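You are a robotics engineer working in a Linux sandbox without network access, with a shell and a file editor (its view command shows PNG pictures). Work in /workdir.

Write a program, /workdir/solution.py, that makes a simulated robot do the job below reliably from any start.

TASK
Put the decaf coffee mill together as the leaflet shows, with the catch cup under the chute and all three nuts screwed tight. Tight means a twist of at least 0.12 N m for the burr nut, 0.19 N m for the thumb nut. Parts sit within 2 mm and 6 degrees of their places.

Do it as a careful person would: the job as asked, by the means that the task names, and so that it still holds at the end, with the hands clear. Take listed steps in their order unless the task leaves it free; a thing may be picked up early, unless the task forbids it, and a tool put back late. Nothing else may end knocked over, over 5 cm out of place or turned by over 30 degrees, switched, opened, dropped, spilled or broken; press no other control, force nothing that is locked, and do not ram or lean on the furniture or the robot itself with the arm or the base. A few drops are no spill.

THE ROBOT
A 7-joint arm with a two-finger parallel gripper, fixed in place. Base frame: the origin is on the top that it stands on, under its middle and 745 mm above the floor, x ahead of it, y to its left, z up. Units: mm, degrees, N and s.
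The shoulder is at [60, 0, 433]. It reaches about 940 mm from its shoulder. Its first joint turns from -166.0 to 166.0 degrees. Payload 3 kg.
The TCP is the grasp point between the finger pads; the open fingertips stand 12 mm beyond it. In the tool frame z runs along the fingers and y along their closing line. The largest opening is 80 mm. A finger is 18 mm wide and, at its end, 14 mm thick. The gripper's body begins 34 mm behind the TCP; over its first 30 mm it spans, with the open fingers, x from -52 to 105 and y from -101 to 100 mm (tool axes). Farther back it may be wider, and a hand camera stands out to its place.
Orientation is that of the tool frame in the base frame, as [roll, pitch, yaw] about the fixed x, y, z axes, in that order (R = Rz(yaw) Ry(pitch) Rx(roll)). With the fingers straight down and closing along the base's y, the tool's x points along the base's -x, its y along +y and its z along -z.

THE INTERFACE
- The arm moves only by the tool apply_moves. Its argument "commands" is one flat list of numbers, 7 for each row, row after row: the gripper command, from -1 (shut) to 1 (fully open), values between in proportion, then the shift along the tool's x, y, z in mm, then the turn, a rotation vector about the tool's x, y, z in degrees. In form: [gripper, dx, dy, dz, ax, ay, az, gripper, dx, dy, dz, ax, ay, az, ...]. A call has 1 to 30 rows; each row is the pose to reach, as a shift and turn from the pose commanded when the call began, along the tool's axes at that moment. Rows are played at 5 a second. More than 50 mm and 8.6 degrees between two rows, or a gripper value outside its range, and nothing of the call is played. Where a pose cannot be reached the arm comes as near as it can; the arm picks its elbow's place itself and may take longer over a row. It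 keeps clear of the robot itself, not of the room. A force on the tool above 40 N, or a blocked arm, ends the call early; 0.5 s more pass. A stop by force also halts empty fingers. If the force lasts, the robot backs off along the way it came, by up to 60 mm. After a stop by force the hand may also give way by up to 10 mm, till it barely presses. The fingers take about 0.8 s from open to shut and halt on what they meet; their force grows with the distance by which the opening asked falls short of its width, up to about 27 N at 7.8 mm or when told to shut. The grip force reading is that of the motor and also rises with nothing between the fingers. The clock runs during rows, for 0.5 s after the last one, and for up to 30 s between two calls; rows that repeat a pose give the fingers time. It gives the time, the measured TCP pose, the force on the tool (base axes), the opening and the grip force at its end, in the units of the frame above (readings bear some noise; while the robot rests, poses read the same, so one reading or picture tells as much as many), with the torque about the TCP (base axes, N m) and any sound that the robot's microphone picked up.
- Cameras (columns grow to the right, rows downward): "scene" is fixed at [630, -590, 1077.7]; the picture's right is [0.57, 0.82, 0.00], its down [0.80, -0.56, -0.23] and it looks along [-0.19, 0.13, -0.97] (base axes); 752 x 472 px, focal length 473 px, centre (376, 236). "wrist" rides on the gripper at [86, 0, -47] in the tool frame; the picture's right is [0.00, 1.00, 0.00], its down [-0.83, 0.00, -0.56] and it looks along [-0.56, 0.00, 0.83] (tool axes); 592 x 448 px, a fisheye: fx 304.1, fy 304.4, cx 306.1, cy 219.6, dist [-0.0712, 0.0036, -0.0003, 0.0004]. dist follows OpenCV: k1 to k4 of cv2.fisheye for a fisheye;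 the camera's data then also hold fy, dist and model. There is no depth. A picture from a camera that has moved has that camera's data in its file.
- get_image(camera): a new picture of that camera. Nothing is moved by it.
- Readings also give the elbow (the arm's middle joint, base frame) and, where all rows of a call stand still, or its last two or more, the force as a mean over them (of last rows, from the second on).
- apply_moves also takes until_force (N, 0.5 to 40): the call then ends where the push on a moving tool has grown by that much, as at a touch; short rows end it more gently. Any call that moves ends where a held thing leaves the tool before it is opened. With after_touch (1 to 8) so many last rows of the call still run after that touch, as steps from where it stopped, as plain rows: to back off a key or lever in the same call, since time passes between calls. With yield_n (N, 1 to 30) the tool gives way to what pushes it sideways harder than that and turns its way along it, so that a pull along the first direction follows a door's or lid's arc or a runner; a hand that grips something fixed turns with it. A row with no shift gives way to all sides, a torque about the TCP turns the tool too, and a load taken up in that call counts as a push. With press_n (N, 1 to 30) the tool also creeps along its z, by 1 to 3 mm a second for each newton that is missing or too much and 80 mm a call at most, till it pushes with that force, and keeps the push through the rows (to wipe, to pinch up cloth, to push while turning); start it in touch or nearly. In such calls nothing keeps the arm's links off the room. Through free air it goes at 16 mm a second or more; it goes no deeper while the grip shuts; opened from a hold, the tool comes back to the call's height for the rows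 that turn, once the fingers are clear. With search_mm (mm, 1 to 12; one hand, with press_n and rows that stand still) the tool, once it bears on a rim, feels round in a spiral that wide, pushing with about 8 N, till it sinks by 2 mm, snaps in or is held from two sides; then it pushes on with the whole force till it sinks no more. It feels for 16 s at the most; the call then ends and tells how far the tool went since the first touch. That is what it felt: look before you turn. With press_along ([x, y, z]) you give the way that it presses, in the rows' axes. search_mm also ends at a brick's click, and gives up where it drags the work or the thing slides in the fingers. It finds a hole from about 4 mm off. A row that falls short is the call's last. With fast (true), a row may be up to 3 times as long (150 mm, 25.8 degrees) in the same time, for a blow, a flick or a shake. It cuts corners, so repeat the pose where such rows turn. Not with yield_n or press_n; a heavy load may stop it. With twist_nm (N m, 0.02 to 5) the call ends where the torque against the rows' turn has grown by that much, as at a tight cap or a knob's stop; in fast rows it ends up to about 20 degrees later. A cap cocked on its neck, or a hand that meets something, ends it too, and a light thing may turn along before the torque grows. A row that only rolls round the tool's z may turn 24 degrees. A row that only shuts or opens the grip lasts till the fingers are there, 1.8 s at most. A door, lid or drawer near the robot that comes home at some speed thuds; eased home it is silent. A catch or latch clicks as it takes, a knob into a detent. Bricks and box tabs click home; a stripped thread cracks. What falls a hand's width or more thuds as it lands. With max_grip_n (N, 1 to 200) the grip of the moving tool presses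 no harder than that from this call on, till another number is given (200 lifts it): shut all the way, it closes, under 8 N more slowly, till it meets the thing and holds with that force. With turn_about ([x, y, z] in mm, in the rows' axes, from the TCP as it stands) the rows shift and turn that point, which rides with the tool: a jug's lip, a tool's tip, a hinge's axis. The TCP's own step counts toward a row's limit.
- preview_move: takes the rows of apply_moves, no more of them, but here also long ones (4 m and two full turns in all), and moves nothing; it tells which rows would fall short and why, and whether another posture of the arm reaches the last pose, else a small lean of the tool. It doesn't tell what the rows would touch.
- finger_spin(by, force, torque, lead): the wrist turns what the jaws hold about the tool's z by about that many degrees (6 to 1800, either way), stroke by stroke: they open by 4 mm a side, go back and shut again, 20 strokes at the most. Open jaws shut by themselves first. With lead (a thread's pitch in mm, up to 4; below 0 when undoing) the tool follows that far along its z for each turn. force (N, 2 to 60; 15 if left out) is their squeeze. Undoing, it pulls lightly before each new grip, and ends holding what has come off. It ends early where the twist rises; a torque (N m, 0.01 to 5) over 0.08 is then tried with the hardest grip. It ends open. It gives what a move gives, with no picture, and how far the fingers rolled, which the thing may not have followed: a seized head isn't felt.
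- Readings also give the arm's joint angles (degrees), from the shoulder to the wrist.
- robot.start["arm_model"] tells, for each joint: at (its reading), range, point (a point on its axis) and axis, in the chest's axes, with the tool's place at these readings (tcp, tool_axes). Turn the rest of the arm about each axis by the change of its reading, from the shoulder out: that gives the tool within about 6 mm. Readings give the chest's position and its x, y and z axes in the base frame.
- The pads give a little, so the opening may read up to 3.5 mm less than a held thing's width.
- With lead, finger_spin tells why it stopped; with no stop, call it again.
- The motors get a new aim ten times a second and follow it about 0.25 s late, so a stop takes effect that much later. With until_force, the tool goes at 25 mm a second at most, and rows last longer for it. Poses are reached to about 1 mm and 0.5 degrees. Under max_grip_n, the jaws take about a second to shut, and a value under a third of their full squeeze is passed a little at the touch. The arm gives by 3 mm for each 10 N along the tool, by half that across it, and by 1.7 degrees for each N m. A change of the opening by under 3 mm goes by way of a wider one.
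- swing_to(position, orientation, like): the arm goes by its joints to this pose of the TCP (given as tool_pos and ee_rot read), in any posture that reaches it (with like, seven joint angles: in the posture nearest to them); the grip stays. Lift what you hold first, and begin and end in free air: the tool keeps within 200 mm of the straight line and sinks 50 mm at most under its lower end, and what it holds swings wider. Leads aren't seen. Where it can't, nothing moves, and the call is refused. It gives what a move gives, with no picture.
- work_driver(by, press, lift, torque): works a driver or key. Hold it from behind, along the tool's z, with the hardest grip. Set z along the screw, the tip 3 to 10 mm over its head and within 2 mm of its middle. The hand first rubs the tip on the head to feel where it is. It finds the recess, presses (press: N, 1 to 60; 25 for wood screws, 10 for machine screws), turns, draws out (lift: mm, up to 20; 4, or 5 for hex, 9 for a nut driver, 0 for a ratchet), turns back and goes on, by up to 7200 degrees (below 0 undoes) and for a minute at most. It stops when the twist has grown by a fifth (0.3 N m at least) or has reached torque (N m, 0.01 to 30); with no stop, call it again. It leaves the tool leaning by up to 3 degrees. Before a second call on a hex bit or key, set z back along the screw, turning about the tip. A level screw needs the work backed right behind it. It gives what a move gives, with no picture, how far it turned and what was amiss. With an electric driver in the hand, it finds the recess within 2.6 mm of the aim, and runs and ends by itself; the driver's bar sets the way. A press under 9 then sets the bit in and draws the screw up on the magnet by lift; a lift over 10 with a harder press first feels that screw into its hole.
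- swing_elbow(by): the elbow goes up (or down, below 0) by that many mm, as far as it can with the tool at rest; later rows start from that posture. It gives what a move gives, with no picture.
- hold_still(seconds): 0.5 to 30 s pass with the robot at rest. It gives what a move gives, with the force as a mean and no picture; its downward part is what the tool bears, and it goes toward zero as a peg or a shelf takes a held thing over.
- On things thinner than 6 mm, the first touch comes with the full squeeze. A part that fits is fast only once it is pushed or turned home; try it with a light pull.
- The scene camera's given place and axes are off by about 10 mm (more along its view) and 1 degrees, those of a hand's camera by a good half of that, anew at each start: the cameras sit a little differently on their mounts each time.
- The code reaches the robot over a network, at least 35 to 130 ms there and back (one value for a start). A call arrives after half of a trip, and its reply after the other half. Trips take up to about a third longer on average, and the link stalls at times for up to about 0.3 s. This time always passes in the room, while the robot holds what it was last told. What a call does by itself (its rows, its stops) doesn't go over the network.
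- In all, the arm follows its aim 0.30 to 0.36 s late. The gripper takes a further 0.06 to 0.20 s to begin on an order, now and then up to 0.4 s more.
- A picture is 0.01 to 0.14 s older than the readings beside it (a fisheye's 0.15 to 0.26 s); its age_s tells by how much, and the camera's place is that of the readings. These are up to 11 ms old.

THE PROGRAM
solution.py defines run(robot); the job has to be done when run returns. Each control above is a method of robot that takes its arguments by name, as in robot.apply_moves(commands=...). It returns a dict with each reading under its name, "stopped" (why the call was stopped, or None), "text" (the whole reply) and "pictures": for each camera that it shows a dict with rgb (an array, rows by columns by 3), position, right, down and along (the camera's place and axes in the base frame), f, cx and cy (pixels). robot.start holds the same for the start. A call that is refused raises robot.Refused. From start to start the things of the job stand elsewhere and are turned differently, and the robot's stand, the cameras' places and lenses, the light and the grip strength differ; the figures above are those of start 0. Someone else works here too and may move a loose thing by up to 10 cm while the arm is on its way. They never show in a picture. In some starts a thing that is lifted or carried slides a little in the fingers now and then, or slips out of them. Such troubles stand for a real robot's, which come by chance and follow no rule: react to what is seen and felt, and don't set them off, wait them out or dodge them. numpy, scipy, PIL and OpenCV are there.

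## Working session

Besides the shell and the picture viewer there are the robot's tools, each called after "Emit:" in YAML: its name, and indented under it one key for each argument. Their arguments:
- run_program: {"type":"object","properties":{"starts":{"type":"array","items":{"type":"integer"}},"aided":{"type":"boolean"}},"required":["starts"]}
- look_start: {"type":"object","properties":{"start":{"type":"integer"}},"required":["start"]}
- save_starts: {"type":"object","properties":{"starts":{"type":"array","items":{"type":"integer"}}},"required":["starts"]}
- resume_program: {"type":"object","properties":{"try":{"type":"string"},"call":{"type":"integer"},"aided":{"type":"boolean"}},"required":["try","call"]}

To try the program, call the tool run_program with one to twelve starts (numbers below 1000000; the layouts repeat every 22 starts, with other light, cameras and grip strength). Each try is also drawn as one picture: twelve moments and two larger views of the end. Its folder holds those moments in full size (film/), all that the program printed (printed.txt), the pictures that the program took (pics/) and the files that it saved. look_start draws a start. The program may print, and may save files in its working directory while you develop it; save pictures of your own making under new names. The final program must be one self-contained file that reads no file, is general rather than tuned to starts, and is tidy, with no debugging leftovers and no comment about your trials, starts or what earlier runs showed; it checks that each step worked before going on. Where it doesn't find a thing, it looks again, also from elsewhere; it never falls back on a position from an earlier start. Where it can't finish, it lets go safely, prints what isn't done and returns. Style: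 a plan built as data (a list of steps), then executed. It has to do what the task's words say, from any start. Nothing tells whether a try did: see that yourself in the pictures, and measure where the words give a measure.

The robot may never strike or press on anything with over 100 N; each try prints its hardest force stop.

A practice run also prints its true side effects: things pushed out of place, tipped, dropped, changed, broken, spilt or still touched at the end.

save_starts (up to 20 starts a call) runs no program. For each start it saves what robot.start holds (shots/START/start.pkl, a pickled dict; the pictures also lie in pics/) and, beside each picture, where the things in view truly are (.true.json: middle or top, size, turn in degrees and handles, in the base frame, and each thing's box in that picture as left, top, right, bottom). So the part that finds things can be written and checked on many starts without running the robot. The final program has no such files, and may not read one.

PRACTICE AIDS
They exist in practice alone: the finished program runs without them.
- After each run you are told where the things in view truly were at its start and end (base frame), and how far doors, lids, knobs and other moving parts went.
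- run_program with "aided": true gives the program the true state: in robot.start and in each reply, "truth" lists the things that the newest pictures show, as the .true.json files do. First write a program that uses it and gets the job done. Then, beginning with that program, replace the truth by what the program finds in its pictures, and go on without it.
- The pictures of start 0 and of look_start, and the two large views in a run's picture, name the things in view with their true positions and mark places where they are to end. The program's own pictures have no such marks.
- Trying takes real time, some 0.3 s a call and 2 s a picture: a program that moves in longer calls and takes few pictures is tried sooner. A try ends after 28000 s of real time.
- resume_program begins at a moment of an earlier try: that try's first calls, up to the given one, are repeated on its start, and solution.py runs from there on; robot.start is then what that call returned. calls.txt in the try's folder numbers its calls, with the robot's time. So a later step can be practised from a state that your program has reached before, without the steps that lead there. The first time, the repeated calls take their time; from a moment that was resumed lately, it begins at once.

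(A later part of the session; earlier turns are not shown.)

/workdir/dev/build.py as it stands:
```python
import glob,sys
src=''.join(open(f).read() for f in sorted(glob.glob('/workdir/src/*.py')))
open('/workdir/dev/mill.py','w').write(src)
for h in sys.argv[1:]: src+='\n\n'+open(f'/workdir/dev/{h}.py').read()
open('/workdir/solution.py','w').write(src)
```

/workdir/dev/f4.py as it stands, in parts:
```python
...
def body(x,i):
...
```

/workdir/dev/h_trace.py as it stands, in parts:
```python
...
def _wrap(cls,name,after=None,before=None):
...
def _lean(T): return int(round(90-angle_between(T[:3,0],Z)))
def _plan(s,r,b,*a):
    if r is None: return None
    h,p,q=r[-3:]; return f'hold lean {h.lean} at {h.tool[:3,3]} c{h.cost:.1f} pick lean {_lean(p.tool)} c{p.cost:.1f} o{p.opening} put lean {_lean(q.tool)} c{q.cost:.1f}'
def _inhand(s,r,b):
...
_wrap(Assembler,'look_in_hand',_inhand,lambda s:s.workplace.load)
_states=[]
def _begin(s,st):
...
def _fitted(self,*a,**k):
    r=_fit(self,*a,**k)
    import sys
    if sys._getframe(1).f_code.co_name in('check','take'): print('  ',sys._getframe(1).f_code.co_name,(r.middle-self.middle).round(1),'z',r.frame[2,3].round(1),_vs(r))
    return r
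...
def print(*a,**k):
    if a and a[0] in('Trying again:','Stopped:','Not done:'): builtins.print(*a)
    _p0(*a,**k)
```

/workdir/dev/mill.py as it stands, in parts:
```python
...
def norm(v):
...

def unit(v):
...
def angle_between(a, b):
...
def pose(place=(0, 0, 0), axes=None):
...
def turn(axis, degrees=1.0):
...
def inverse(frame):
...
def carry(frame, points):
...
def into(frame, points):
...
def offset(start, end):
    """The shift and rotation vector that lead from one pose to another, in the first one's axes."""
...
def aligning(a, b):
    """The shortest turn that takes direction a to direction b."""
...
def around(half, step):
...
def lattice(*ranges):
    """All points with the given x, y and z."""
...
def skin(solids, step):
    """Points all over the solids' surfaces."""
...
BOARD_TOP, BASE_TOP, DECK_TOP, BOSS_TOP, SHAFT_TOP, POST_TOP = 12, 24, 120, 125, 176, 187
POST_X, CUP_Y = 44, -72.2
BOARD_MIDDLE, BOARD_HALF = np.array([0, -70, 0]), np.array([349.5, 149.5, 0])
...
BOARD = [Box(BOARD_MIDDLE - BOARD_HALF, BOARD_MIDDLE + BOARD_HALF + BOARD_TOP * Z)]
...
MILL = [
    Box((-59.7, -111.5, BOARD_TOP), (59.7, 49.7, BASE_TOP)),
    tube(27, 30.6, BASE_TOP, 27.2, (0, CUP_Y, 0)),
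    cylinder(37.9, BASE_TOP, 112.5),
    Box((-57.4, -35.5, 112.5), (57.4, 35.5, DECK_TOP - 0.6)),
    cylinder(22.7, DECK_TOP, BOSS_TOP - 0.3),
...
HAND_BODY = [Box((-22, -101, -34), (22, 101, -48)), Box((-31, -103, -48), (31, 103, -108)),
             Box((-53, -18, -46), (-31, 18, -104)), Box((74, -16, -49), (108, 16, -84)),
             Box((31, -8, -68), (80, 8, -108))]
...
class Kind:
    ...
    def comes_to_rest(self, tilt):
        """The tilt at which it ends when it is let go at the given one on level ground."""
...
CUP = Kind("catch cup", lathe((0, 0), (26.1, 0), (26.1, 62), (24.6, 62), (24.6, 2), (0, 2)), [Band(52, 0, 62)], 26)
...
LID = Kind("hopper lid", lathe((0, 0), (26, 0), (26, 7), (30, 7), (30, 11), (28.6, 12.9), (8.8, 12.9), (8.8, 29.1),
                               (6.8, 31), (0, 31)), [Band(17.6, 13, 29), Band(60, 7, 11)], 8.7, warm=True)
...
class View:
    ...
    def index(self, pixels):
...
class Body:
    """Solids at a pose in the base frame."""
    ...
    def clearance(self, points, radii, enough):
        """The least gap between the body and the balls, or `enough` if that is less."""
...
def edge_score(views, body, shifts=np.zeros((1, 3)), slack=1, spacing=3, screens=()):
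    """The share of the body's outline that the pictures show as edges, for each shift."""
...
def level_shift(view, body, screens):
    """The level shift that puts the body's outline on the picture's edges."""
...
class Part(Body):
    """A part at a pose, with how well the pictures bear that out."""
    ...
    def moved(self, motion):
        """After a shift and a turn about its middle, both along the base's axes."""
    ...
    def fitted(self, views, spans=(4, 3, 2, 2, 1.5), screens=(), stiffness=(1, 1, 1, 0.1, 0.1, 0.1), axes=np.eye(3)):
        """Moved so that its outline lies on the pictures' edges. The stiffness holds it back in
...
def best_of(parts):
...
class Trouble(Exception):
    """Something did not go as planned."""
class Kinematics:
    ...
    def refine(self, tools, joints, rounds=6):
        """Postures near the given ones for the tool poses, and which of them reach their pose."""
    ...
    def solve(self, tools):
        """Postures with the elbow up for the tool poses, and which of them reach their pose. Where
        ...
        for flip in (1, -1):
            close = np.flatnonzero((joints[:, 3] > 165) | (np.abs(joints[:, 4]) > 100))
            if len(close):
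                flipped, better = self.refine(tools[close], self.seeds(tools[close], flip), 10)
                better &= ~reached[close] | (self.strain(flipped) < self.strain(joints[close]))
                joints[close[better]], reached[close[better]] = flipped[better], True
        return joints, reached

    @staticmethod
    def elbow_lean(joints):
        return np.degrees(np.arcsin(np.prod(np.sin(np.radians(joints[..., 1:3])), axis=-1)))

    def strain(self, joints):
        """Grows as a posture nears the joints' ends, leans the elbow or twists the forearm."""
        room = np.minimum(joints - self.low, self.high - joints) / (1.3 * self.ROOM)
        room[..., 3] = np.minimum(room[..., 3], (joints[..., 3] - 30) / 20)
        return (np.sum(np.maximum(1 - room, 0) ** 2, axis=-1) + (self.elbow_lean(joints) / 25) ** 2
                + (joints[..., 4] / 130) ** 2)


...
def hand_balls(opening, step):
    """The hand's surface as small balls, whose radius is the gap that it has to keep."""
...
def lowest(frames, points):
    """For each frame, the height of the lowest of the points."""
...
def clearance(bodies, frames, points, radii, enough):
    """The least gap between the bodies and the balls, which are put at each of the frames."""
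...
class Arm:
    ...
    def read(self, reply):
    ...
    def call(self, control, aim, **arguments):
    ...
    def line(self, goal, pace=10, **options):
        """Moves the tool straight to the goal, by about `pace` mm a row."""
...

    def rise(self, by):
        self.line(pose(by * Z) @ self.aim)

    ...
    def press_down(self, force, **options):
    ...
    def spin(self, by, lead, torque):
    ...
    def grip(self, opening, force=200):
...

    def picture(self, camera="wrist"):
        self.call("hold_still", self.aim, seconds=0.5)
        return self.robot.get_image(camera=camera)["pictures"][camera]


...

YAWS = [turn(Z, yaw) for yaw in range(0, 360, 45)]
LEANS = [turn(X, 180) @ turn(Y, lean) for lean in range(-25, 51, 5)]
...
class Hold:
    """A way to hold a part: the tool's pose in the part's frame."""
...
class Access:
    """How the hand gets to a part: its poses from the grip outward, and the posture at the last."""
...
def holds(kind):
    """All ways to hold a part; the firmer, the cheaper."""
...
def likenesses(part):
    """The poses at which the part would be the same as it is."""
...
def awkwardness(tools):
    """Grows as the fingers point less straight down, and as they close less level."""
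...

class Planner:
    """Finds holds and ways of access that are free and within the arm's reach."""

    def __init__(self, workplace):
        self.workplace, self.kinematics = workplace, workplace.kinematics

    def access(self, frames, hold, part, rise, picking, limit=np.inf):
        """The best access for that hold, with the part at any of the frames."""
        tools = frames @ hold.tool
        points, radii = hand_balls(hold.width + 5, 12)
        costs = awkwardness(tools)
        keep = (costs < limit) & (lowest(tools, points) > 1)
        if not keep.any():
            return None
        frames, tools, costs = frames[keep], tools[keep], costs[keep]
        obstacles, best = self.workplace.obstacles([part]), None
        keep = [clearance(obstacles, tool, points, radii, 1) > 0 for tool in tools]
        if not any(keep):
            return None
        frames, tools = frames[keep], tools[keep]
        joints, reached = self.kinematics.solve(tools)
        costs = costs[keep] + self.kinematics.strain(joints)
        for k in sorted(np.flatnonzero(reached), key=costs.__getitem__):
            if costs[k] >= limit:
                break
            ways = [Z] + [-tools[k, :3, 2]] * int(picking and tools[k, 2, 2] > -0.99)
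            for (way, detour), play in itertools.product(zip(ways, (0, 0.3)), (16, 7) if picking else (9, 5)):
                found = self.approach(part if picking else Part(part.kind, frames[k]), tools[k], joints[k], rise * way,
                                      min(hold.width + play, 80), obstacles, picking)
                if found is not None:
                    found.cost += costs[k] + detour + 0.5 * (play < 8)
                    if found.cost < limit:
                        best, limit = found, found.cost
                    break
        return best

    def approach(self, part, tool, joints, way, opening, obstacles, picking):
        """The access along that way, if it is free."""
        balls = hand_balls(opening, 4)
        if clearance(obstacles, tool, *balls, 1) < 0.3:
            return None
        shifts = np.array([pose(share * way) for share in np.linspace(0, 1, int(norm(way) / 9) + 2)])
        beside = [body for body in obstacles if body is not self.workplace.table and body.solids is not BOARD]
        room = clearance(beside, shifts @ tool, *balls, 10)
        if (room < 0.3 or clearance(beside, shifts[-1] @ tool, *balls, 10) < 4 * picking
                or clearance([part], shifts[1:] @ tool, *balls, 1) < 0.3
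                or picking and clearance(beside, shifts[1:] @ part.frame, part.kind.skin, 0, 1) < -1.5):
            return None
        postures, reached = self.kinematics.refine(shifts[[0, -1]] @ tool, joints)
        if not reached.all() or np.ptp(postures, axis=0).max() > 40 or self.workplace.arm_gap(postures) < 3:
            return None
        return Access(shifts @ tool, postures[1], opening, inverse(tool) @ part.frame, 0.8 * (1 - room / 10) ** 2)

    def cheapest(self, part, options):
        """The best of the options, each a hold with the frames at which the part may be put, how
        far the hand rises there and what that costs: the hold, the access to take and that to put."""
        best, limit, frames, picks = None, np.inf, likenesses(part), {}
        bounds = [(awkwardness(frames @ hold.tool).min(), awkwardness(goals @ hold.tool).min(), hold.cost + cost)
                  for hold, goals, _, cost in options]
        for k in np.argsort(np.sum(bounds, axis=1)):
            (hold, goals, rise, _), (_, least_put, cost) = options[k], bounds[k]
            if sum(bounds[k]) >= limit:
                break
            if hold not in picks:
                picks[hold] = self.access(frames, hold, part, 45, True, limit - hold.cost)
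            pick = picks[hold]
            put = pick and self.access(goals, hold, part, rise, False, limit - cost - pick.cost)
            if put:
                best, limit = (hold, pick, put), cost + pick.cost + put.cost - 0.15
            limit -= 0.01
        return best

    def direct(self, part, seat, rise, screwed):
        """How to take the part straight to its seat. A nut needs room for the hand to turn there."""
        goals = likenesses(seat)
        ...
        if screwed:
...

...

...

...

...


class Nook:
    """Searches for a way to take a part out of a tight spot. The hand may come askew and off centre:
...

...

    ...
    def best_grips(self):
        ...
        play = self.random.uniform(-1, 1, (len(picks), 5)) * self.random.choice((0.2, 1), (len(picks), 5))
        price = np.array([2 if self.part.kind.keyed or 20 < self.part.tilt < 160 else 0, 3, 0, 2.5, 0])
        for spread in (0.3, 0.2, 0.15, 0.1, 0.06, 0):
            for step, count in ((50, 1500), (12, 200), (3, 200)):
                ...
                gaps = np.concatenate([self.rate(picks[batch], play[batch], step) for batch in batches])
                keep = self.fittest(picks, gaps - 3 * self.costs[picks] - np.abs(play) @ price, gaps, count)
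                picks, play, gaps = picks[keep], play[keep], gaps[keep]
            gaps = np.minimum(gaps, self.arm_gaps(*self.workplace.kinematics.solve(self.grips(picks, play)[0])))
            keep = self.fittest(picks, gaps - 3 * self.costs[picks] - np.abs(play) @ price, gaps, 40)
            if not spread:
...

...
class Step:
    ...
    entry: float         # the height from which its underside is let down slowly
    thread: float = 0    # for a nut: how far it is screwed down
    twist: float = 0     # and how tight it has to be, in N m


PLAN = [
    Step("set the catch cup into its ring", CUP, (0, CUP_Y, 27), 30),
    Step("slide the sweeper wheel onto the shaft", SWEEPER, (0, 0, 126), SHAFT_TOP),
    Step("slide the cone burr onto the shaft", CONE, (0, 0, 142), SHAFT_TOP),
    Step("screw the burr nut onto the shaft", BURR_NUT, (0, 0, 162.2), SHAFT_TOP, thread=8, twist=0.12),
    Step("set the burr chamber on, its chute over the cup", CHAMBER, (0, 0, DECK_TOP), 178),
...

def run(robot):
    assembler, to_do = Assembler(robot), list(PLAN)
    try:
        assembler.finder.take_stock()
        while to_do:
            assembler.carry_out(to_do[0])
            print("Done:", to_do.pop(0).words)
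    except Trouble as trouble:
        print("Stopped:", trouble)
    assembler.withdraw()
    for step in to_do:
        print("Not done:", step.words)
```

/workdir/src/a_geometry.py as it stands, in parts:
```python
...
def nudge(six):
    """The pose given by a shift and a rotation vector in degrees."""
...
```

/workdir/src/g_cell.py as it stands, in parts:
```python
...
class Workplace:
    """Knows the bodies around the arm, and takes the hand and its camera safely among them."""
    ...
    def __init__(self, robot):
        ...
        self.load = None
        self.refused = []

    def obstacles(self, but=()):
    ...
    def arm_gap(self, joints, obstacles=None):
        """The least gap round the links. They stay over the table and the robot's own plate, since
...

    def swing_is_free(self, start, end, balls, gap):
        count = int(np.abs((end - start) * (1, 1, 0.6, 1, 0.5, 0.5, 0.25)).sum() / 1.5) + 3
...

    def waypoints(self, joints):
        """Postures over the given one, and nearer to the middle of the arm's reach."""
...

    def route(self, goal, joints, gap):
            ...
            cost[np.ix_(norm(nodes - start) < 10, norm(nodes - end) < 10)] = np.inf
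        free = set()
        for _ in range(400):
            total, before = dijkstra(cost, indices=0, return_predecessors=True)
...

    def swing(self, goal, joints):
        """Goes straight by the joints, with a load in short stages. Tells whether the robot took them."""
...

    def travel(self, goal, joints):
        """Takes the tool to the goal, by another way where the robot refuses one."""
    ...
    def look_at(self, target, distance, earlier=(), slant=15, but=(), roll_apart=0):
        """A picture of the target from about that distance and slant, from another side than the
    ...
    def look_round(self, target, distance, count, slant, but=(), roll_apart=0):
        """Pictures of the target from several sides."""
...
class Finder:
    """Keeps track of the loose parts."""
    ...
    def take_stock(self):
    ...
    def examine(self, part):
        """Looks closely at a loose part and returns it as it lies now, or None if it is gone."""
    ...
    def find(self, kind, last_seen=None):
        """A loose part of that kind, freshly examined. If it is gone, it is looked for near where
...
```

```bash
cd /workdir; python3 - <<'EOF'
p='src/h_grasp.py'; s=open(p).read()
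a=s.index("class Planner:"); b=s.index("class Nook:")
s=s[:a]+'''class Planner:
    """Finds holds for a part, and straight ways of access that are free and within the arm's reach."""

    def __init__(self, workplace, part, obstacles=None):
        self.workplace, self.kinematics, self.part = workplace, workplace.kinematics, part
        self.obstacles = obstacles or workplace.obstacles([part])
        self.frames = likenesses(part)

    def pick(self, hold, limit=np.inf):
        """The best access for taking the part. From the mill it has to rise over the posts."""
        bottom = lowest(self.frames[:1], self.part.kind.hull)[0]
        return self.access(self.frames, hold, max(POST_TOP + 10 - bottom, 45) if bottom > 100 else 45, True, limit)

    def access(self, frames, hold, rise, picking, limit=np.inf):
        """The best access for that hold, with the part at any of the frames."""
        tools = frames @ hold.tool
        points, radii = hand_balls(hold.width + 5, 12)
        costs = awkwardness(tools)
        keep = np.flatnonzero((costs < limit) & (lowest(tools, points) > 1))
        keep = [k for k in keep if clearance(self.obstacles, tools[k], points, radii, 1) > 0]
        if not keep:
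            return None
        frames, tools, best = frames[keep], tools[keep], None
        joints, reached = self.kinematics.solve(tools)
        costs = costs[keep] + self.kinematics.strain(joints) + sum(norm(joints - tried) < 30 for tried in self.workplace.tried)
        for k in sorted(np.flatnonzero(reached), key=costs.__getitem__):
            if costs[k] >= limit:
                break
            ways = [Z] + [-tools[k, :3, 2]] * int(picking and tools[k, 2, 2] > -0.99)
            for (way, detour), play in itertools.product(zip(ways, (0, 0.3)), (16, 7) if picking else (9, 5)):
                found = self.approach(self.part if picking else Part(self.part.kind, frames[k]), tools[k], joints[k],
                                      rise * way, min(hold.width + play, 80))
                if found is not None:
                    found.cost += costs[k] + detour + 0.5 * (play < 8)
                    if found.cost < limit:
                        best, limit = found, found.cost
                    break
        return best

    def approach(self, part, tool, joints, way, opening):
        """The access along that way, if it is free."""
        balls = hand_balls(opening, 4)
        if clearance(self.obstacles, tool, *balls, 1) < 0.3:
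            return None
        shifts = np.array([pose(share * way) for share in np.linspace(0, 1, int(norm(way) / 9) + 2)])
        beside = [body for body in self.obstacles if body is not self.workplace.table and body.solids is not BOARD]
        room = clearance(beside, shifts @ tool, *balls, 10)
        if room < 0.3 or clearance([part], shifts[1:] @ tool, *balls, 1) < 0.3:
            return None
        if part is self.part and (clearance(beside, shifts[-1] @ tool, *balls, 10) < 6
                                  or clearance(beside, shifts[1:] @ part.frame, part.kind.skin, 0, 1) < -1.5):
            return None
        postures, reached = self.kinematics.refine(shifts[[0, -1]] @ tool, joints)
        if (not reached.all() or np.ptp(postures, axis=0).max() > 40 or self.workplace.arm_gap(postures, self.obstacles) < 3
                or room < 4 and clearance(beside, shifts @ tool, skin(HAND_BODY, 3), 0, 3) < 3):
            return None
        return Access(shifts @ tool, postures[1], opening, inverse(tool) @ part.frame, 0.8 * (1 - room / 10) ** 2)

    def cheapest(self, options):
        """The best of the options, each a hold with the frames at which the part may be put, how
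        far the hand rises there and what that costs: the hold, the access to take and that to put."""
        best, limit, picks = None, np.inf, {}
        bounds = [(awkwardness(self.frames @ hold.tool).min(), awkwardness(goals @ hold.tool).min(), hold.cost + cost)
                  for hold, goals, _, cost in options]
        for k in np.argsort([sum(bound) for bound in bounds]):
            (hold, goals, rise, _), cost = options[k], bounds[k][2]
            if sum(bounds[k]) >= limit:
                break
            if hold not in picks:
                picks[hold] = self.pick(hold, limit - hold.cost)
            pick = picks[hold]
            put = pick and self.access(goals, hold, rise, False, limit - cost - pick.cost)
            if put:
                best, limit = (hold, pick, put), cost + pick.cost + put.cost - 0.15
            limit -= 0.01
        return best

    def likely_holds(self):
        return [hold for hold in holds(self.part.kind) if awkwardness(self.frames @ hold.tool).min() < np.inf]

    def within_reach(self):
        return any(self.pick(hold, 3.5) for hold in sorted(self.likely_holds(), key=lambda hold: hold.cost))

    def direct(self, seat, rise, screwed):
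        """How to take the part straight to its seat. A nut needs room for the hand to turn there."""
        goals = likenesses(seat)
        usable = [hold for hold in self.likely_holds() if abs(hold.lean) <= 60 and (hold.coaxial or not screwed)]
        if screwed:
            usable = [hold for hold in usable
                      if clearance(self.obstacles, goals @ hold.tool, *hand_balls(hold.width + 15, 4), 2) > 1]
        return self.cheapest([(hold, goals, rise, 0) for hold in usable])

    @functools.cached_property
    def parking_places(self):
        """Poses at the three roomiest places on the board."""
        others = [body for body in self.workplace.screens([self.part]) if body.solids is not BOARD]
        local = lattice(around(300, 20), around(100, 20), [0]).reshape(-1, 3)
        places = carry(self.workplace.mill, local + BOARD_MIDDLE + BOARD_TOP * Z)
        room = np.minimum([clearance(others, pose(place), np.array([8 * Z, 70 * Z]), 0, 110) for place in places],
                          (BOARD_HALF - np.abs(local))[:, :2].min(axis=1))
        merit = (room - np.abs(norm(places) - 540) / 8 - norm(places - self.part.middle) / 30
                 - 1e3 * (room < self.part.reach + 12))
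        chosen = []
        for _ in range(3):
            place = places[merit.argmax()]
            chosen += [pose(place) @ yaw for yaw in YAWS]
            merit[norm(places - place) < 70] = -np.inf
        return np.array(chosen)

    def parkings(self, hold):
        """The options for setting the part down; the more upright it ends, the cheaper."""
        kind, options = self.part.kind, []
        for leaning in LEANS:
            frame = leaning @ inverse(hold.tool)
            tilt = angle_between(frame[:3, 2], Z)
            rest = kind.comes_to_rest(tilt)
            if abs(tilt - rest) < (22 if 90 in kind.rests else 65):
                frame = pose(-carry(frame, kind.middle) * (1, 1, 0) - lowest(frame[None], kind.hull) * Z) @ frame
                wrong = min(rest, 180 - rest) if kind.reversible else rest
                options.append((hold, self.parking_places @ frame, 45, wrong / 4 + abs(tilt - rest) / 4))
        return sorted(options, key=lambda option: option[3])

    def by_parking(self):
        """How to take the part to where it can be taken better."""
        return self.cheapest([option for hold in self.likely_holds() for option in self.parkings(hold)[:3]])

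    def parking(self):
        """The access for setting the part down as the hand holds it now, or None."""
        arm = self.workplace.arm
        hold = Hold(inverse(self.part.frame) @ arm.tool, round(arm.opening + 1), 0, False, 0)
        return next(filter(None, (self.access(frames, hold, rise, False) for _, frames, rise, _ in self.parkings(hold))), None)


'''+s[b:]
s=s.replace('''                keep = self.fittest(picks, gaps - 3 * self.costs[picks] - np.abs(play) @ price, gaps, count)''','''                keep = self.fittest(picks, play, gaps, count)''')
s=s.replace('''            keep = self.fittest(picks, gaps - 3 * self.costs[picks] - np.abs(play) @ price, gaps, 40)''','''            keep = self.fittest(picks, play, gaps, 40)''')
s=s.replace('''        price = np.array([2 if self.part.kind.keyed or 20 < self.part.tilt < 160 else 0, 3, 0, 2.5, 0])
''','')
s=s.replace('''    @staticmethod
    def fittest(picks, merits, gaps, count):
        merits = merits + 4 * np.minimum(gaps - 1, 0)
        return np.argsort(-merits)[:count]
''','''    def fittest(self, picks, play, gaps, count):
        prices = 2 * (self.part.kind.keyed or 20 < self.part.tilt < 160), 3, 0, 2.5, 0
        return np.argsort(3 * self.costs[picks] + np.abs(play) @ prices - gaps - 4 * np.minimum(gaps - 1, 0))[:count]
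''')
s=s.replace("YAWS = [turn(Z, yaw) for yaw in range(0, 360, 45)]","YAWS = [turn(Z, yaw) for yaw in range(0, 360, 30)]")
open(p,'w').write(s)

p='src/b_models.py'; s=open(p).read(); s=s.replace("44, -72.2","44, -72"); open(p,'w').write(s)

p='src/f_arm.py'; s=open(p).read()
s=s.replace('''    def rise(self, by):''','''    def follow(self, poses, **options):
        self.play([offset(self.aim, tool) for tool in poses], **options)

    def rise(self, by):''')
s=s.replace('''    def picture(self, camera="wrist"):
        self.call("hold_still", self.aim, seconds=0.5)
''','''    def rest(self, seconds):
        self.call("hold_still", self.aim, seconds=seconds)

    def picture(self, camera="wrist"):
        self.rest(0.5)
''')
open(p,'w').write(s)

p='src/g_cell.py'; s=open(p).read()
s=s.replace("        self.refused = []\n","        self.refused, self.tried = [], []\n")
a=s.index("    def swing_is_free("); b=s.index("    def waypoints(")
s=s[:a]+'''    def swing_toll(self, start, end, balls, gap):
        """What a swing costs beyond its length: infinitely much if it is not free, and a good deal
        if it takes a load over the catch cup or toward the table's edge."""
        count = int(np.abs((end - start) * (1, 1, 0.6, 1, 0.5, 0.5, 0.25)).sum() / 1.5) + 3
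        path = np.linspace(start, end, count)
        tools = self.kinematics.tools(path)
        places = tools[:, :3, 3]
        abroad = np.minimum(norm((places - places[0])[:, :2]), norm((places - places[-1])[:, :2])) > 40
        if (norm(places - np.linspace(places[0], places[-1], count)).max() > 130
                or np.any(lowest(tools[abroad], balls[0]) < self.unseen)
                or places[:, 2].min() < places[[0, -1], 2].min() - 25
                or self.arm_gap(path[1:]) <= 0
                or clearance(self.obstacles(), tools[1:], *balls, gap) < gap):
            return np.inf
        if self.load is None:
            return 0
        x, y, _ = into(self.mill, places[abroad]).T
        return 150 * np.any(np.hypot(x, y - CUP_Y) < 55) + 4 * np.max(-200 - y, initial=0)

'''+s[b:]
a=s.index("        free = set()\n"); b=s.index("    def swing(self")
s=s[:a]+'''        checked = set()
        for _ in range(500):
            total, before = dijkstra(cost, indices=0, return_predecessors=True)
            if np.isinf(total[1]):
                break
            way = [1]
            while way[0]:
                way.insert(0, before[way[0]])
            unchecked = [leg for leg in zip(way, way[1:]) if leg not in checked]
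            if not unchecked:
                return [(tools[k], nodes[k]) for k in way[1:]]
            a, b = unchecked[0]
            cost[a, b] += self.swing_toll(nodes[a], nodes[b], balls, min(gaps[a], gaps[b]))
            checked.add((a, b))
        return None

'''+s[b:]
open(p,'w').write(s)
EOF
cat > src/i_hands.py <<'EOF'


# ---------------------------------------------------------------------------------------------
# Handling the parts
# ---------------------------------------------------------------------------------------------

class Assembler:
    """Carries out the steps, and checks each by touch and sight."""

    ATTEMPTS = 12
    HOVER = 18           # the height over its entry at which a part is looked at
    SQUEEZE, TOUCH, PUSH, PULL = 26, 5, 8, 14        # N
    PITCH, TWIST_RESERVE = 1.25, 0.08                # mm a turn, N m

    def __init__(self, robot):
        self.workplace = Workplace(robot)
        self.arm, self.finder = self.workplace.arm, Finder(self.workplace)
        self.left_at = None      # where the hand last parted with a part

    def seat(self, step):
        return Part(step.kind, self.workplace.mill @ pose(step.seat))

    def holding(self):
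        return self.workplace.load is not None and self.arm.opening > 4

    def prepare(self, plan):
        """Finds the parts, and fetches out those that the growing mill would shut in."""
        workplace = self.workplace
        self.finder.take_stock()
        for part in list(workplace.loose):
            earlier = itertools.takewhile(lambda step: step.kind is not part.kind, plan)
            obstacles = workplace.obstacles(workplace.loose) + [self.seat(step) for step in earlier]
            for _ in range(3):
                if part in workplace.loose and not Planner(workplace, part, obstacles).within_reach():
                    part = self.finder.examine(part)
                    with self.attempt():
                        self.rearrange(part)

    def carry_out(self, step):
        workplace, seat, part = self.workplace, self.seat(step), None
        workplace.tried.clear()
        for _ in range(self.ATTEMPTS):
            part = part or self.finder.find(step.kind, self.left_at)
            self.left_at, fastened = None, not step.twist
            way = Planner(workplace, part).direct(seat, step.entry - step.seat[2] + self.HOVER, step.twist > 0)
            with self.attempt():
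                if way is None:
                    self.rearrange(part)
                else:
                    hold, pick, put = way
                    self.take(part, hold, pick, step.twist and norm(part.middle - seat.middle) < step.thread + 2)
                    self.put_on(step, put)
                    fastened = True
            part = None
            if self.left_at is not None and norm((self.left_at - seat.middle)[:2]) < 30:
                part = self.look_at_seat(step, [workplace.view()])
            if part and fastened and self.sits(part, step):
                workplace.built.append(seat)
                return
            workplace.loose[:0] = filter(None, [part])
        raise Trouble(f"the {step.kind.name} could not be put on")

    @contextlib.contextmanager
    def attempt(self):
        """After a trouble in it, the hand is emptied so that the work can go on."""
        try:
            yield
        except Trouble as trouble:
            print("Trouble:", trouble)
            self.empty_hand()

    def rearrange(self, part, clear_way=True):
        """Sets the part down where it can be taken better, or else a neighbour that is in the way."""
        workplace = self.workplace
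        if part is None:
            return
        way = Planner(workplace, part).by_parking() or Nook(workplace, part, workplace.obstacles([part])).access()
        if way is not None:
            self.take(part, *way[:2])
            self.set_down()
            return
        way = clear_way and Nook(workplace, part, workplace.obstacles(workplace.loose)).access()
        others = [other for other in workplace.loose if other is not part]
        if not way or not others:
            raise Trouble(f"the {part.kind.name} can't be taken")
        neighbour = min(others, key=lambda other: clearance([other], way[1].way, *hand_balls(80, 8), 200))
        self.rearrange(self.finder.examine(neighbour), False)

    def take(self, part, hold, pick, screwed_on=False):
        workplace, arm, name = self.workplace, self.arm, part.kind.name
        workplace.tried.append(pick.joints)
        arm.grip(pick.opening)
        workplace.travel(pick.way[-1], pick.joints)
        if len(pick.way) > 7:
            self.reach_in(pick.way[6:], name)
        seen = part.fitted([workplace.view()], screens=workplace.screens([part]), stiffness=(30, 30, 1e5, 1e5, 1e5, 30))
        if seen.score < 0.55 * min(part.score, 1):
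            raise Trouble(f"the {name} is no longer where it was")
        way = pose(seen.middle - part.middle) @ pick.way
        self.reach_in(way, name)
        arm.grip(0, self.SQUEEZE)
        if abs(arm.opening - hold.width + 1) > 3.5:
            arm.grip(pick.opening)
            self.back_out(way)
            raise Trouble(f"the fingers missed the {name}")
        workplace.loose.remove(part)
        held = inverse(arm.tool) @ way[0] @ pick.held
        workplace.load = Part(part.kind, pose(-carry(held @ inverse(pick.held), 3 * Z)[1] * Y) @ held)
        if screwed_on:
            self.unscrew()
        arm.follow(way[1 + bool(screwed_on):], until_force=self.PULL)
        if arm.stopped and self.holding():
            self.let_go(pick.opening)
            self.back_out(way)
            raise Trouble(f"the {name} did not come along")
        self.look_in_hand()

    def reach_in(self, way, name):
        """Follows the way to its first pose, and backs out if the hand meets something before that."""
        arm = self.arm
        arm.follow(way[norm(way[:, :3, 3] - arm.tool[:3, 3]).argmin()::-1], until_force=self.TOUCH)
        if arm.stopped and norm(offset(arm.tool, way[0])[:3]) > 2:
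            self.back_out(way)
            raise Trouble(f"the hand met something on its way to the {name}")

    def back_out(self, way):
        self.arm.follow(way[norm(way[:, :3, 3] - self.arm.tool[:3, 3]).argmin():])

    def look_in_hand(self):
        """Finds how the part sits in the fingers now: it may have slid down or swung between the pads.
        Returns the picture."""
        workplace, kind = self.workplace, self.workplace.load.kind
        view = workplace.view()
        if not self.holding():
            raise Trouble(f"the {kind.name} slipped out of the fingers")
        tool = self.arm.tool
        level = unit(np.cross(Z, tool[:3, 1]))
        axes = np.array([level, tool[:3, 1], np.cross(level, tool[:3, 1])]).T
        firm = Part(kind, tool @ workplace.load.frame).fitted([view], (2, 1.5, 1.5), (), (1e4, 300, 300, 1e5, 1e5, 30), axes)
        shifts, tries = np.arange(-1.5, 14, 0.75)[:, None] * axes[:, 2], [firm]
        for lean in around(24, 6):
            slid = Part(kind, tool @ turn(Y, lean) @ workplace.load.frame)
            slid = slid.moved(pose(shifts[np.argmax(edge_score([view], slid, shifts, 2) - norm(shifts) / 200)]))
            slid = slid.fitted([view], stiffness=(100, 300, 3, 1e4, 3, 10), axes=axes)
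            slid.score -= (0.06 + angle_between(slid.frame[:3, 2], firm.frame[:3, 2]) / 200) / kind.clarity
            if norm(offset(firm.frame, slid.frame)[:5]) > 1.5:
                tries.append(slid)
        workplace.load = Part(kind, inverse(tool) @ best_of(tries).frame)
        return view

    def put_on(self, step, put):
        workplace, arm, name = self.workplace, self.arm, step.kind.name
        workplace.tried.append(put.joints)
        workplace.travel(put.way[-1], put.joints)
        for _ in range(3):
            view = self.look_in_hand()
            held = workplace.load.frame
            axes = (put.way[0] @ held)[:3, :3]
            if angle_between(axes[:, 2], Z) > (3 if step.twist else 8) or step.twist and abs(held[0, 3]) > 2:
                raise Trouble(f"the {name} sits askew in the fingers")
            axes = (put.way[0] @ put.held if step.kind.keyed else aligning(axes[:, 2], Z) @ pose(axes=axes))[:3, :3]
            shift = level_shift(view, Body(MILL, workplace.mill), workplace.built + [Part(step.kind, arm.tool @ held)])
            goal = pose(carry(workplace.mill, step.seat) + shift + step.thread * Z, axes)
            if self.let_down(goal @ inverse(held), step.entry - step.seat[2] - step.thread):
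                break
            arm.rise(put.way[-1, 2, 3] - arm.aim[2, 3])
        else:
            raise Trouble(f"the {name} does not go down to its seat")
        try:
            workplace.load, self.left_at = None, goal[:3, 3]
            if step.twist:
                self.screw(step)
            else:
                arm.grip(put.opening)
        finally:
            arm.rise(put.way[-1, 2, 3] - arm.aim[2, 3])

    def let_down(self, goal, depth):
        """Lowers the tool to the goal, feeling for the way where the part bears on a rim. Tells
        whether it got there with the part."""
        arm = self.arm
        arm.line(pose((depth + 3) * Z) @ goal, 4, until_force=self.TOUCH)
        for feel in (True, True, False):
            arm.line(pose((goal[2, 3] - 4 - arm.aim[2, 3]) * Z) @ arm.aim, 2, until_force=self.TOUCH)
            if arm.tool[2, 3] - goal[2, 3] < 2.2 or not self.holding():
                return self.holding()
            if feel:
                arm.press_down(self.PUSH, search_mm=4)
                arm.rise(0.3 * max(arm.force[2], 0))
        return False

    def screw(self, step):
        for _ in range(7):
            self.arm.spin(900, self.PITCH, step.twist + self.TWIST_RESERVE)
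            if self.arm.stopped and "torque asked" in self.arm.stopped:
                return
        raise Trouble(f"the {step.kind.name} does not get tight")

    def unscrew(self):
        """Undoes the nut in the fingers until it comes off."""
        width = self.arm.opening
        for _ in range(5):
            self.arm.spin(-900, -self.PITCH, 0.5)
            if self.arm.opening < width + 2:
                break
        self.arm.grip(0, self.SQUEEZE)

    def sits(self, part, step, slack=0):
        miss = part.middle - self.seat(step).middle
        return norm(miss[:2]) < step.play + slack and abs(miss[2]) < 2 + slack and part.tilt < 4 + slack

    def look_at_seat(self, step, views):
        """The step's part as it sits at or over its seat, or None. In doubt, it looks from more sides."""
        workplace, seat = self.workplace, self.seat(step)
        shifts = np.arange(-2, step.entry - step.seat[2] + 3, 0.5)[:, None] * Z
        for last in (False, True):
            if last:
                workplace.loose.append(seat.moved(pose(shifts[-1])))
                views = views + workplace.look_round(seat.middle, 160, 3, 40, workplace.screens())
                workplace.loose.pop()
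            scores = edge_score(views, seat, shifts, screens=workplace.screens()) - norm(shifts) / 500
            seen = seat.moved(pose(shifts[scores.argmax()])).fitted(
                views, screens=workplace.screens(), stiffness=(100, 100, 3, 30, 30, 3))
            if seen.score > 0.55 and (last or self.sits(seen, step)):
                return seen
        return None

    def still_holds(self, step):
        """Looks whether the part of a finished step still sits at its place."""
        workplace, seat = self.workplace, self.seat(step)
        views = workplace.look_round(seat.middle, 170, 2, 35, [part for part in workplace.built if part.kind is step.kind])
        workplace.built = [part for part in workplace.built if norm(part.middle - seat.middle) > 0.1]
        seen = self.look_at_seat(step, views + [workplace.view()] * (not views))
        sits = seen is not None and self.sits(seen, step, 0.8)
        (workplace.built if sits else workplace.loose).append(seat)
        return sits

    def set_down(self):
        """Sets the held part down at a roomy place on the board."""
        workplace, arm, load = self.workplace, self.arm, self.workplace.load
        put = Planner(workplace, Part(load.kind, arm.tool @ load.frame)).parking()
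        if put is None:
            raise Trouble(f"there is no room to set the {load.kind.name} down")
        workplace.tried.append(put.joints)
        workplace.travel(put.way[-1], put.joints)
        self.look_in_hand()
        arm.line(pose(15 * Z) @ put.way[0], 5, until_force=3)
        if not arm.stopped:
            arm.line(pose(-6 * Z) @ put.way[0], 1, until_force=3)
        self.let_go(put.opening)
        arm.line(put.way[-1], 5)

    def let_go(self, opening):
        workplace, arm = self.workplace, self.arm
        part = Part(workplace.load.kind, arm.tool @ workplace.load.frame)
        arm.grip(opening)
        workplace.load, self.left_at = None, part.middle
        workplace.loose.insert(0, part)

    def empty_hand(self):
        """Sets down what the hand still holds: on the board, or else right below."""
        workplace, arm = self.workplace, self.arm
        for _ in range(3):
            arm.rest(1)
            if self.holding():
                with contextlib.suppress(Trouble):
                    self.set_down()
        if self.holding():
            start = arm.aim
            arm.line(pose(-start[2, 3] * Z) @ start, until_force=3)
            self.let_go(arm.opening + 8)
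            arm.line(start)
        elif workplace.load is not None:
            workplace.load, self.left_at = None, arm.tool[:3, 3]

    def withdraw(self):
        """Takes the hand clear of the work."""
        if self.workplace.mill is not None:
            with contextlib.suppress(Trouble):
                self.workplace.look_at(carry(self.workplace.mill, (0, -40, 150)), 330, slant=30, but=self.workplace.screens())
EOF
python3 - <<'EOF'
p='/workdir/src/j_plan.py'; s=open(p).read()
s=s.replace('''    thread: float = 0 ''','''    play: float = 2      # how far aside of its seat it may be seen
    thread: float = 0 ''').replace("(0, CUP_Y, 27), 30),","(0, CUP_Y, 27), 30, play=1.3),").replace("167.3","167").replace("239.2","239")
a=s.index("def run(robot):")
s=s[:a]+'''def run(robot):
    assembler, to_do = Assembler(robot), list(PLAN)
    try:
        assembler.prepare(PLAN)
        for _ in range(2):
            while to_do:
                assembler.carry_out(to_do[0])
                print("Done:", to_do.pop(0).words)
            to_do = [step for step in PLAN if step.kind in (CUP, LID) and not assembler.still_holds(step)]
            if not to_do:
                break
    except Trouble as trouble:
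        print("Stopped:", trouble)
    assembler.withdraw()
    for step in to_do:
        print("Not done:", step.words)
'''
open(p,'w').write(s)
p='/workdir/dev/h_trace.py'; s=open(p).read()
s=s.replace("pick lean {_lean(p.tool)}","pick lean {_lean(p.way[0])}").replace("put lean {_lean(q.tool)}","put lean {_lean(q.way[0])}")
s=s.replace("in('check','take')","in('look_at_seat','take')").replace("'Trying again:'","'Trouble:'")
s=s.replace("_states=[]","""_wrap(Nook,'access',lambda s,r,b:r and f'{s.part.kind.name} lean {r[0].lean} gap {-r[1].cost:.1f} o {r[1].opening:.0f} n {len(r[1].way)}')
_wrap(Planner,'parking',lambda s,r,b:r and f'lean {_lean(r.way[0])} at {r.way[0][:3,3].round()} tilt {Part(s.part.kind,r.way[0]@r.held).tilt:.0f}')
_wrap(Assembler,'prepare',lambda s,r,b,*a:'')
_states=[]""")
open(p,'w').write(s)
EOF
python3 dev/build.py h_log h_trace h_known h_quick; python3 -m pyflakes dev/mill.py 2>&1 | head
```

```text
python3.13: No module named pyflakes
```

```bash
cd /workdir; python3 - <<'EOF'
p='/workdir/src/i_hands.py'; s=open(p).read()
a=s.index("            held = workplace.load.frame\n"); b=s.index("            if self.let_down(")
s=s[:a]+'''            planned, load = put.way[0] @ put.held, Part(step.kind, put.way[0] @ workplace.load.frame)
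            frame = min(likenesses(load), key=lambda frame: norm(offset(frame, planned)[3:]))
            held = inverse(put.way[0]) @ frame
            if angle_between(frame[:3, 2], Z) > (3 if step.twist else 8) or step.twist and abs(held[0, 3]) > 2:
                raise Trouble(f"the {name} sits askew in the fingers")
            shift = level_shift(view, Body(MILL, workplace.mill), workplace.built + [Part(step.kind, arm.tool @ held)])
            upright = planned if step.kind.keyed else aligning(frame[:3, 2], Z) @ frame
            goal = pose(carry(workplace.mill, step.seat) + shift + step.thread * Z, upright[:3, :3])
'''+s[b:]
s=s.replace('''        held = inverse(arm.tool) @ way[0] @ pick.held
        workplace.load = Part(part.kind, pose(-carry(held @ inverse(pick.held), 3 * Z)[1] * Y) @ held)
''','''        workplace.load = Part(part.kind, nudge(offset(arm.tool, way[0]) * (1, 0, 1, 0, 1, 0)) @ pick.held)
''')
open(p,'w').write(s)
EOF
python3 dev/build.py h_log h_trace
```

```text
(no output)
```

Emit:
run_program:
  starts: [38,27,28,29]
  aided: true

```text
start 38: the program crashed; ended at 275 s after 152 calls; force stops 0; side effects: none; picture: runs/018_start38/film.png
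truly, at the start (base frame, mm): catch cup middle [480.0, 309.0, 43.0], turned 138.0 degrees; sweeper wheel middle [437.0, 257.0, 20.0], turned -36.0 degrees; cone burr middle [236.0, 243.0, 22.0], turned 161.0 degrees; burr chamber middle [316.0, 91.0, 28.0], turned 123.0 degrees; ring burr middle [184.0, 330.0, 23.0], turned -105.0 degrees; bridge plate middle [442.0, 534.0, 28.0], turned 45.0 degrees; spring middle [561.0, 303.0, 23.0], turned 135.0 degrees; spring middle [386.0, 610.0, 7.0], turned 11.0 degrees; hopper middle [289.0, 584.0, 28.0], turned -132.0 degrees; hopper lid middle [658.0, 513.0, 28.0], turned 12.0 degrees; burr nut middle [285.0, 472.0, 20.0], turned 135.0 degrees; thumb nut middle [411.0, 651.0, 7.0], turned 167.0 degrees; thumb nut middle [562.0, 627.0, 19.0], turned 179.0 degrees; mill base middle [354.0, 388.0, 100.0], turned 45.0 degrees; coffee mill leaflet middle [10.0, 445.0, 133.0], turned 34.0 degrees
truly, at the end (base frame, mm): catch cup middle [383.0, 360.0, 58.0], turned -117.0 degrees; sweeper wheel middle [333.0, 410.0, 134.0], turned 54.0 degrees; cone burr middle [332.0, 410.0, 152.0], turned -121.0 degrees; burr chamber middle [316.0, 91.0, 28.0], turned 123.0 degrees; ring burr middle [184.0, 330.0, 23.0], turned -105.0 degrees; bridge plate middle [442.0, 534.0, 28.0], turned 45.0 degrees; spring middle [561.0, 303.0, 23.0], turned 135.0 degrees; spring middle [386.0, 610.0, 7.0], turned 11.0 degrees; hopper middle [289.0, 584.0, 28.0], turned -132.0 degrees; hopper lid middle [658.0, 513.0, 28.0], turned 13.0 degrees; burr nut middle [285.0, 472.0, 20.0], turned 135.0 degrees; thumb nut middle [411.0, 651.0, 7.0], turned 167.0 degrees; thumb nut middle [562.0, 627.0, 19.0], turned 179.0 degrees; mill base middle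 [354.0, 388.0, 100.0], turned 45.0 degrees; blue parts board middle [382.0, 361.0, 14.0], turned 45.0 degrees; coffee mill leaflet middle [10.0, 445.0, 133.0], turned 34.0 degrees
Traceback (most recent call last):
  File "solution.py", line 2063, in run
    assembler.carry_out(to_do[0])
    ~~~~~~~~~~~~~~~~~~~^^^^^^^^^^
  File "solution.py", line 2118, in g
    r=f(self,*a,**k)
  File "solution.py", line 1784, in carry_out
    part = part or self.finder.find(step.kind, self.left_at)
                   ~~~~~~~~~~~~~~~~^^^^^^^^^^^^^^^^^^^^^^^^^
  File "solution.py", line 1412, in find
    self.search(workplace.look_round(centre, 250, 4, 25), centre, 150)
    ~~~~~~~~~~~^^^^^^^^^^^^^^^^^^^^^^^^^^^^^^^^^^^^^^^^^^^^^^^^^^^^^^^
  File "solution.py", line 2118, in g
    r=f(self,*a,**k)
  File "solution.py", line 1373, in search
    places = raised_places(views, mill, area, self.table, [Body(BOARD + PEGS + RESTS + MILL[:2], mill)], covered)
  File "solution.py", line 886, in raised_places
    score = sums[..., 0] / (sums[..., 1] + 0.6) - 0.3
            ~~~~^^^^^^^^
TypeError: 'int' object is not subscriptable

start 27: the program crashed; ended at 2093 s after 604 calls; force stops 2, the hardest at 40 N; side effects: none; picture: runs/018_start27/film.png
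truly, at the start (base frame, mm): catch cup middle [758.0, -297.0, 26.0], turned -136.0 degrees; sweeper wheel middle [508.0, 113.0, 20.0], turned 76.0 degrees; cone burr middle [467.0, -193.0, 22.0], turned -103.0 degrees; burr chamber middle [685.0, -110.0, 28.0], turned 101.0 degrees; ring burr middle [632.0, 60.0, 13.0], turned -76.0 degrees; bridge plate middle [279.0, 53.0, 28.0], turned 135.0 degrees; spring middle [373.0, 248.0, 35.0], turned -175.0 degrees; spring middle [621.0, -29.0, 35.0], turned -53.0 degrees; hopper middle [284.0, 209.0, 52.0], turned -5.0 degrees; hopper lid middle [200.0, 273.0, 18.0], turned -99.0 degrees; burr nut middle [529.0, -232.0, 20.0], turned -101.0 degrees; thumb nut middle [440.0, 258.0, 7.0], turned -153.0 degrees; thumb nut middle [573.0, 0.0, 19.0], turned -151.0 degrees; mill base middle [425.0, -34.0, 100.0], turned 135.0 degrees; coffee mill leaflet middle [386.0, -385.0, 133.0], turned 149.0 degrees; blue parts board middle [453.0, -7.0, 14.0], turned 135.0 degrees
truly, at the end (base frame, mm): catch cup middle [454.0, -6.0, 58.0], turned -56.0 degrees; sweeper wheel middle [404.0, -58.0, 134.0], turned -117.0 degrees; cone burr middle [403.0, -58.0, 152.0], turned -104.0 degrees; burr chamber middle [416.0, -45.0, 136.0], turned 135.0 degrees; ring burr middle [404.0, -57.0, 155.0], turned 44.0 degrees; bridge plate middle [404.0, -57.0, 170.0], turned 135.0 degrees; hopper middle [284.0, 209.0, 52.0], turned -5.0 degrees; hopper lid middle [199.0, 274.0, 18.0], turned -100.0 degrees; burr nut middle [403.0, -57.0, 170.0], turned -35.0 degrees; thumb nut middle [373.0, -26.0, 182.0], turned 16.0 degrees; thumb nut middle [434.0, -88.0, 181.0], turned 123.0 degrees; mill base middle [425.0, -35.0, 100.0], turned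 135.0 degrees; blue parts board middle [453.0, -7.0, 14.0], turned 135.0 degrees; coffee mill leaflet middle [386.0, -385.0, 133.0], turned 149.0 degrees
Trouble: the catch cup is no longer where it was
Trouble: the arm was stopped on its way: the held thing left the tool; the commanded pose is now the measured one
Trouble: the thumb nut does not get tight
Trouble: apply_moves was refused: row 1 steps farther than a row can; nothing moved
Traceback (most recent call last):
  File "solution.py", line 2063, in run
    assembler.carry_out(to_do[0])
    ~~~~~~~~~~~~~~~~~~~^^^^^^^^^^
  File "solution.py", line 2118, in g
    r=f(self,*a,**k)
  File "solution.py", line 1784, in carry_out
    part = part or self.finder.find(step.kind, self.left_at)
                   ~~~~~~~~~~~~~~~~^^^^^^^^^^^^^^^^^^^^^^^^^
  File "solution.py", line 1412, in find
    self.search(workplace.look_round(centre, 250, 4, 25), centre, 150)
    ~~~~~~~~~~~^^^^^^^^^^^^^^^^^^^^^^^^^^^^^^^^^^^^^^^^^^^^^^^^^^^^^^^
  File "solution.py", line 2118, in g
    r=f(self,*a,**k)
  File "solution.py", line 1373, in search
    places = raised_places(views, mill, area, self.table, [Body(BOARD + PEGS + RESTS + MILL[:2], mill)], covered)
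  File "solution.py", line 886, in raised_places
    score = sums[..., 0] / (sums[..., 1] + 0.6) - 0.3
            ~~~~^^^^^^^^
TypeError: 'int' object is not subscriptable

start 28: the program crashed; ended at 290 s after 163 calls; force stops 0; side effects: none; picture: runs/018_start28/film.png
truly, at the start (base frame, mm): catch cup middle [551.0, -132.0, 43.0], turned 111.0 degrees; sweeper wheel middle [806.0, -124.0, 20.0], turned 34.0 degrees; cone burr middle [373.0, 122.0, 22.0], turned -18.0 degrees; burr chamber middle [731.0, 30.0, 22.0], turned 53.0 degrees; ring burr middle [727.0, -222.0, 23.0], turned 21.0 degrees; bridge plate middle [315.0, 89.0, 28.0], turned 135.0 degrees; spring middle [448.0, 130.0, 35.0], turned -40.0 degrees; spring middle [632.0, 116.0, 23.0], turned -178.0 degrees; hopper middle [435.0, 229.0, 52.0], turned 125.0 degrees; hopper lid middle [309.0, 308.0, 28.0], turned 118.0 degrees; burr nut middle [591.0, 197.0, 8.0], turned -23.0 degrees; thumb nut middle [508.0, 177.0, 19.0], turned -148.0 degrees; thumb nut middle [662.0, 82.0, 10.0], turned 56.0 degrees; mill base middle [460.0, 1.0, 100.0], turned 135.0 degrees; blue parts board middle [488.0, 28.0, 14.0], turned 135.0 degrees
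truly, at the end (base frame, mm): catch cup middle [490.0, 29.0, 58.0], turned 171.0 degrees; sweeper wheel middle [439.0, -21.0, 134.0], turned 147.0 degrees; cone burr middle [438.0, -21.0, 152.0], turned 77.0 degrees; burr chamber middle [731.0, 30.0, 22.0], turned 53.0 degrees; ring burr middle [727.0, -222.0, 23.0], turned 21.0 degrees; bridge plate middle [315.0, 89.0, 28.0], turned 135.0 degrees; spring middle [448.0, 130.0, 35.0], turned -40.0 degrees; spring middle [632.0, 116.0, 23.0], turned -178.0 degrees; hopper middle [435.0, 229.0, 52.0], turned 125.0 degrees; hopper lid middle [309.0, 308.0, 28.0], turned 118.0 degrees; burr nut middle [591.0, 197.0, 8.0], turned -23.0 degrees; thumb nut middle [508.0, 177.0, 19.0], turned -148.0 degrees; thumb nut middle [662.0, 82.0, 10.0], turned 57.0 degrees; mill base middle [460.0, 1.0, 100.0], turned 135.0 degrees; blue parts board middle [488.0, 28.0, 14.0], turned 135.0 degrees; coffee mill leaflet middle [367.0, -299.0, 133.0], turned 135.0 degrees
Traceback (most recent call last):
  File "solution.py", line 2063, in run
    assembler.carry_out(to_do[0])
    ~~~~~~~~~~~~~~~~~~~^^^^^^^^^^
  File "solution.py", line 2118, in g
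    r=f(self,*a,**k)
  File "solution.py", line 1784, in carry_out
    part = part or self.finder.find(step.kind, self.left_at)
                   ~~~~~~~~~~~~~~~~^^^^^^^^^^^^^^^^^^^^^^^^^
  File "solution.py", line 1412, in find
    self.search(workplace.look_round(centre, 250, 4, 25), centre, 150)
    ~~~~~~~~~~~^^^^^^^^^^^^^^^^^^^^^^^^^^^^^^^^^^^^^^^^^^^^^^^^^^^^^^^
  File "solution.py", line 2118, in g
    r=f(self,*a,**k)
  File "solution.py", line 1373, in search
    places = raised_places(views, mill, area, self.table, [Body(BOARD + PEGS + RESTS + MILL[:2], mill)], covered)
  File "solution.py", line 886, in raised_places
    score = sums[..., 0] / (sums[..., 1] + 0.6) - 0.3
            ~~~~^^^^^^^^
TypeError: 'int' object is not subscriptable

start 29: the program ran to its end; ended at 2181 s after 725 calls; force stops 0; side effects: none; picture: runs/018_start29/film.png
truly, at the start (base frame, mm): catch cup middle [731.0, 348.0, 43.0], turned -142.0 degrees; sweeper wheel middle [521.0, 481.0, 15.0], turned -73.0 degrees; cone burr middle [307.0, 441.0, 22.0], turned 80.0 degrees; burr chamber middle [625.0, 383.0, 28.0], turned 180.0 degrees; ring burr middle [695.0, 253.0, 23.0], turned 167.0 degrees; bridge plate middle [260.0, 235.0, 28.0], turned 180.0 degrees; spring middle [391.0, 457.0, 35.0], turned -94.0 degrees; spring middle [304.0, 488.0, 23.0], turned -125.0 degrees; hopper middle [275.0, 141.0, 41.0], turned 14.0 degrees; hopper lid middle [197.0, 405.0, 28.0], turned -5.0 degrees; burr nut middle [652.0, 183.0, 20.0], turned 165.0 degrees; thumb nut middle [62.0, 323.0, 7.0], turned -49.0 degrees; thumb nut middle [360.0, 153.0, 10.0], turned -153.0 degrees; mill base middle [425.0, 276.0, 100.0], turned 180.0 degrees; blue parts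 board middle [425.0, 315.0, 14.0], turned 180.0 degrees
truly, at the end (base frame, mm): catch cup middle [426.0, 317.0, 58.0], turned 82.0 degrees; burr chamber middle [425.0, 261.0, 136.0], turned 180.0 degrees; ring burr middle [425.0, 244.0, 155.0], turned -169.0 degrees; bridge plate middle [425.0, 245.0, 170.0], turned 0.0 degrees; hopper middle [425.0, 245.0, 206.0], turned 9.0 degrees; hopper lid middle [425.0, 246.0, 254.0], turned 41.0 degrees; thumb nut middle [381.0, 245.0, 181.0], turned 54.0 degrees; thumb nut middle [469.0, 245.0, 181.0], turned 84.0 degrees; mill base middle [425.0, 276.0, 100.0], turned 180.0 degrees; blue parts board middle [425.0, 315.0, 14.0], turned 180.0 degrees
Trouble: the arm was stopped on its way: the held thing left the tool; the commanded pose is now the measured one
Trouble: the thumb nut slipped out of the fingers
```

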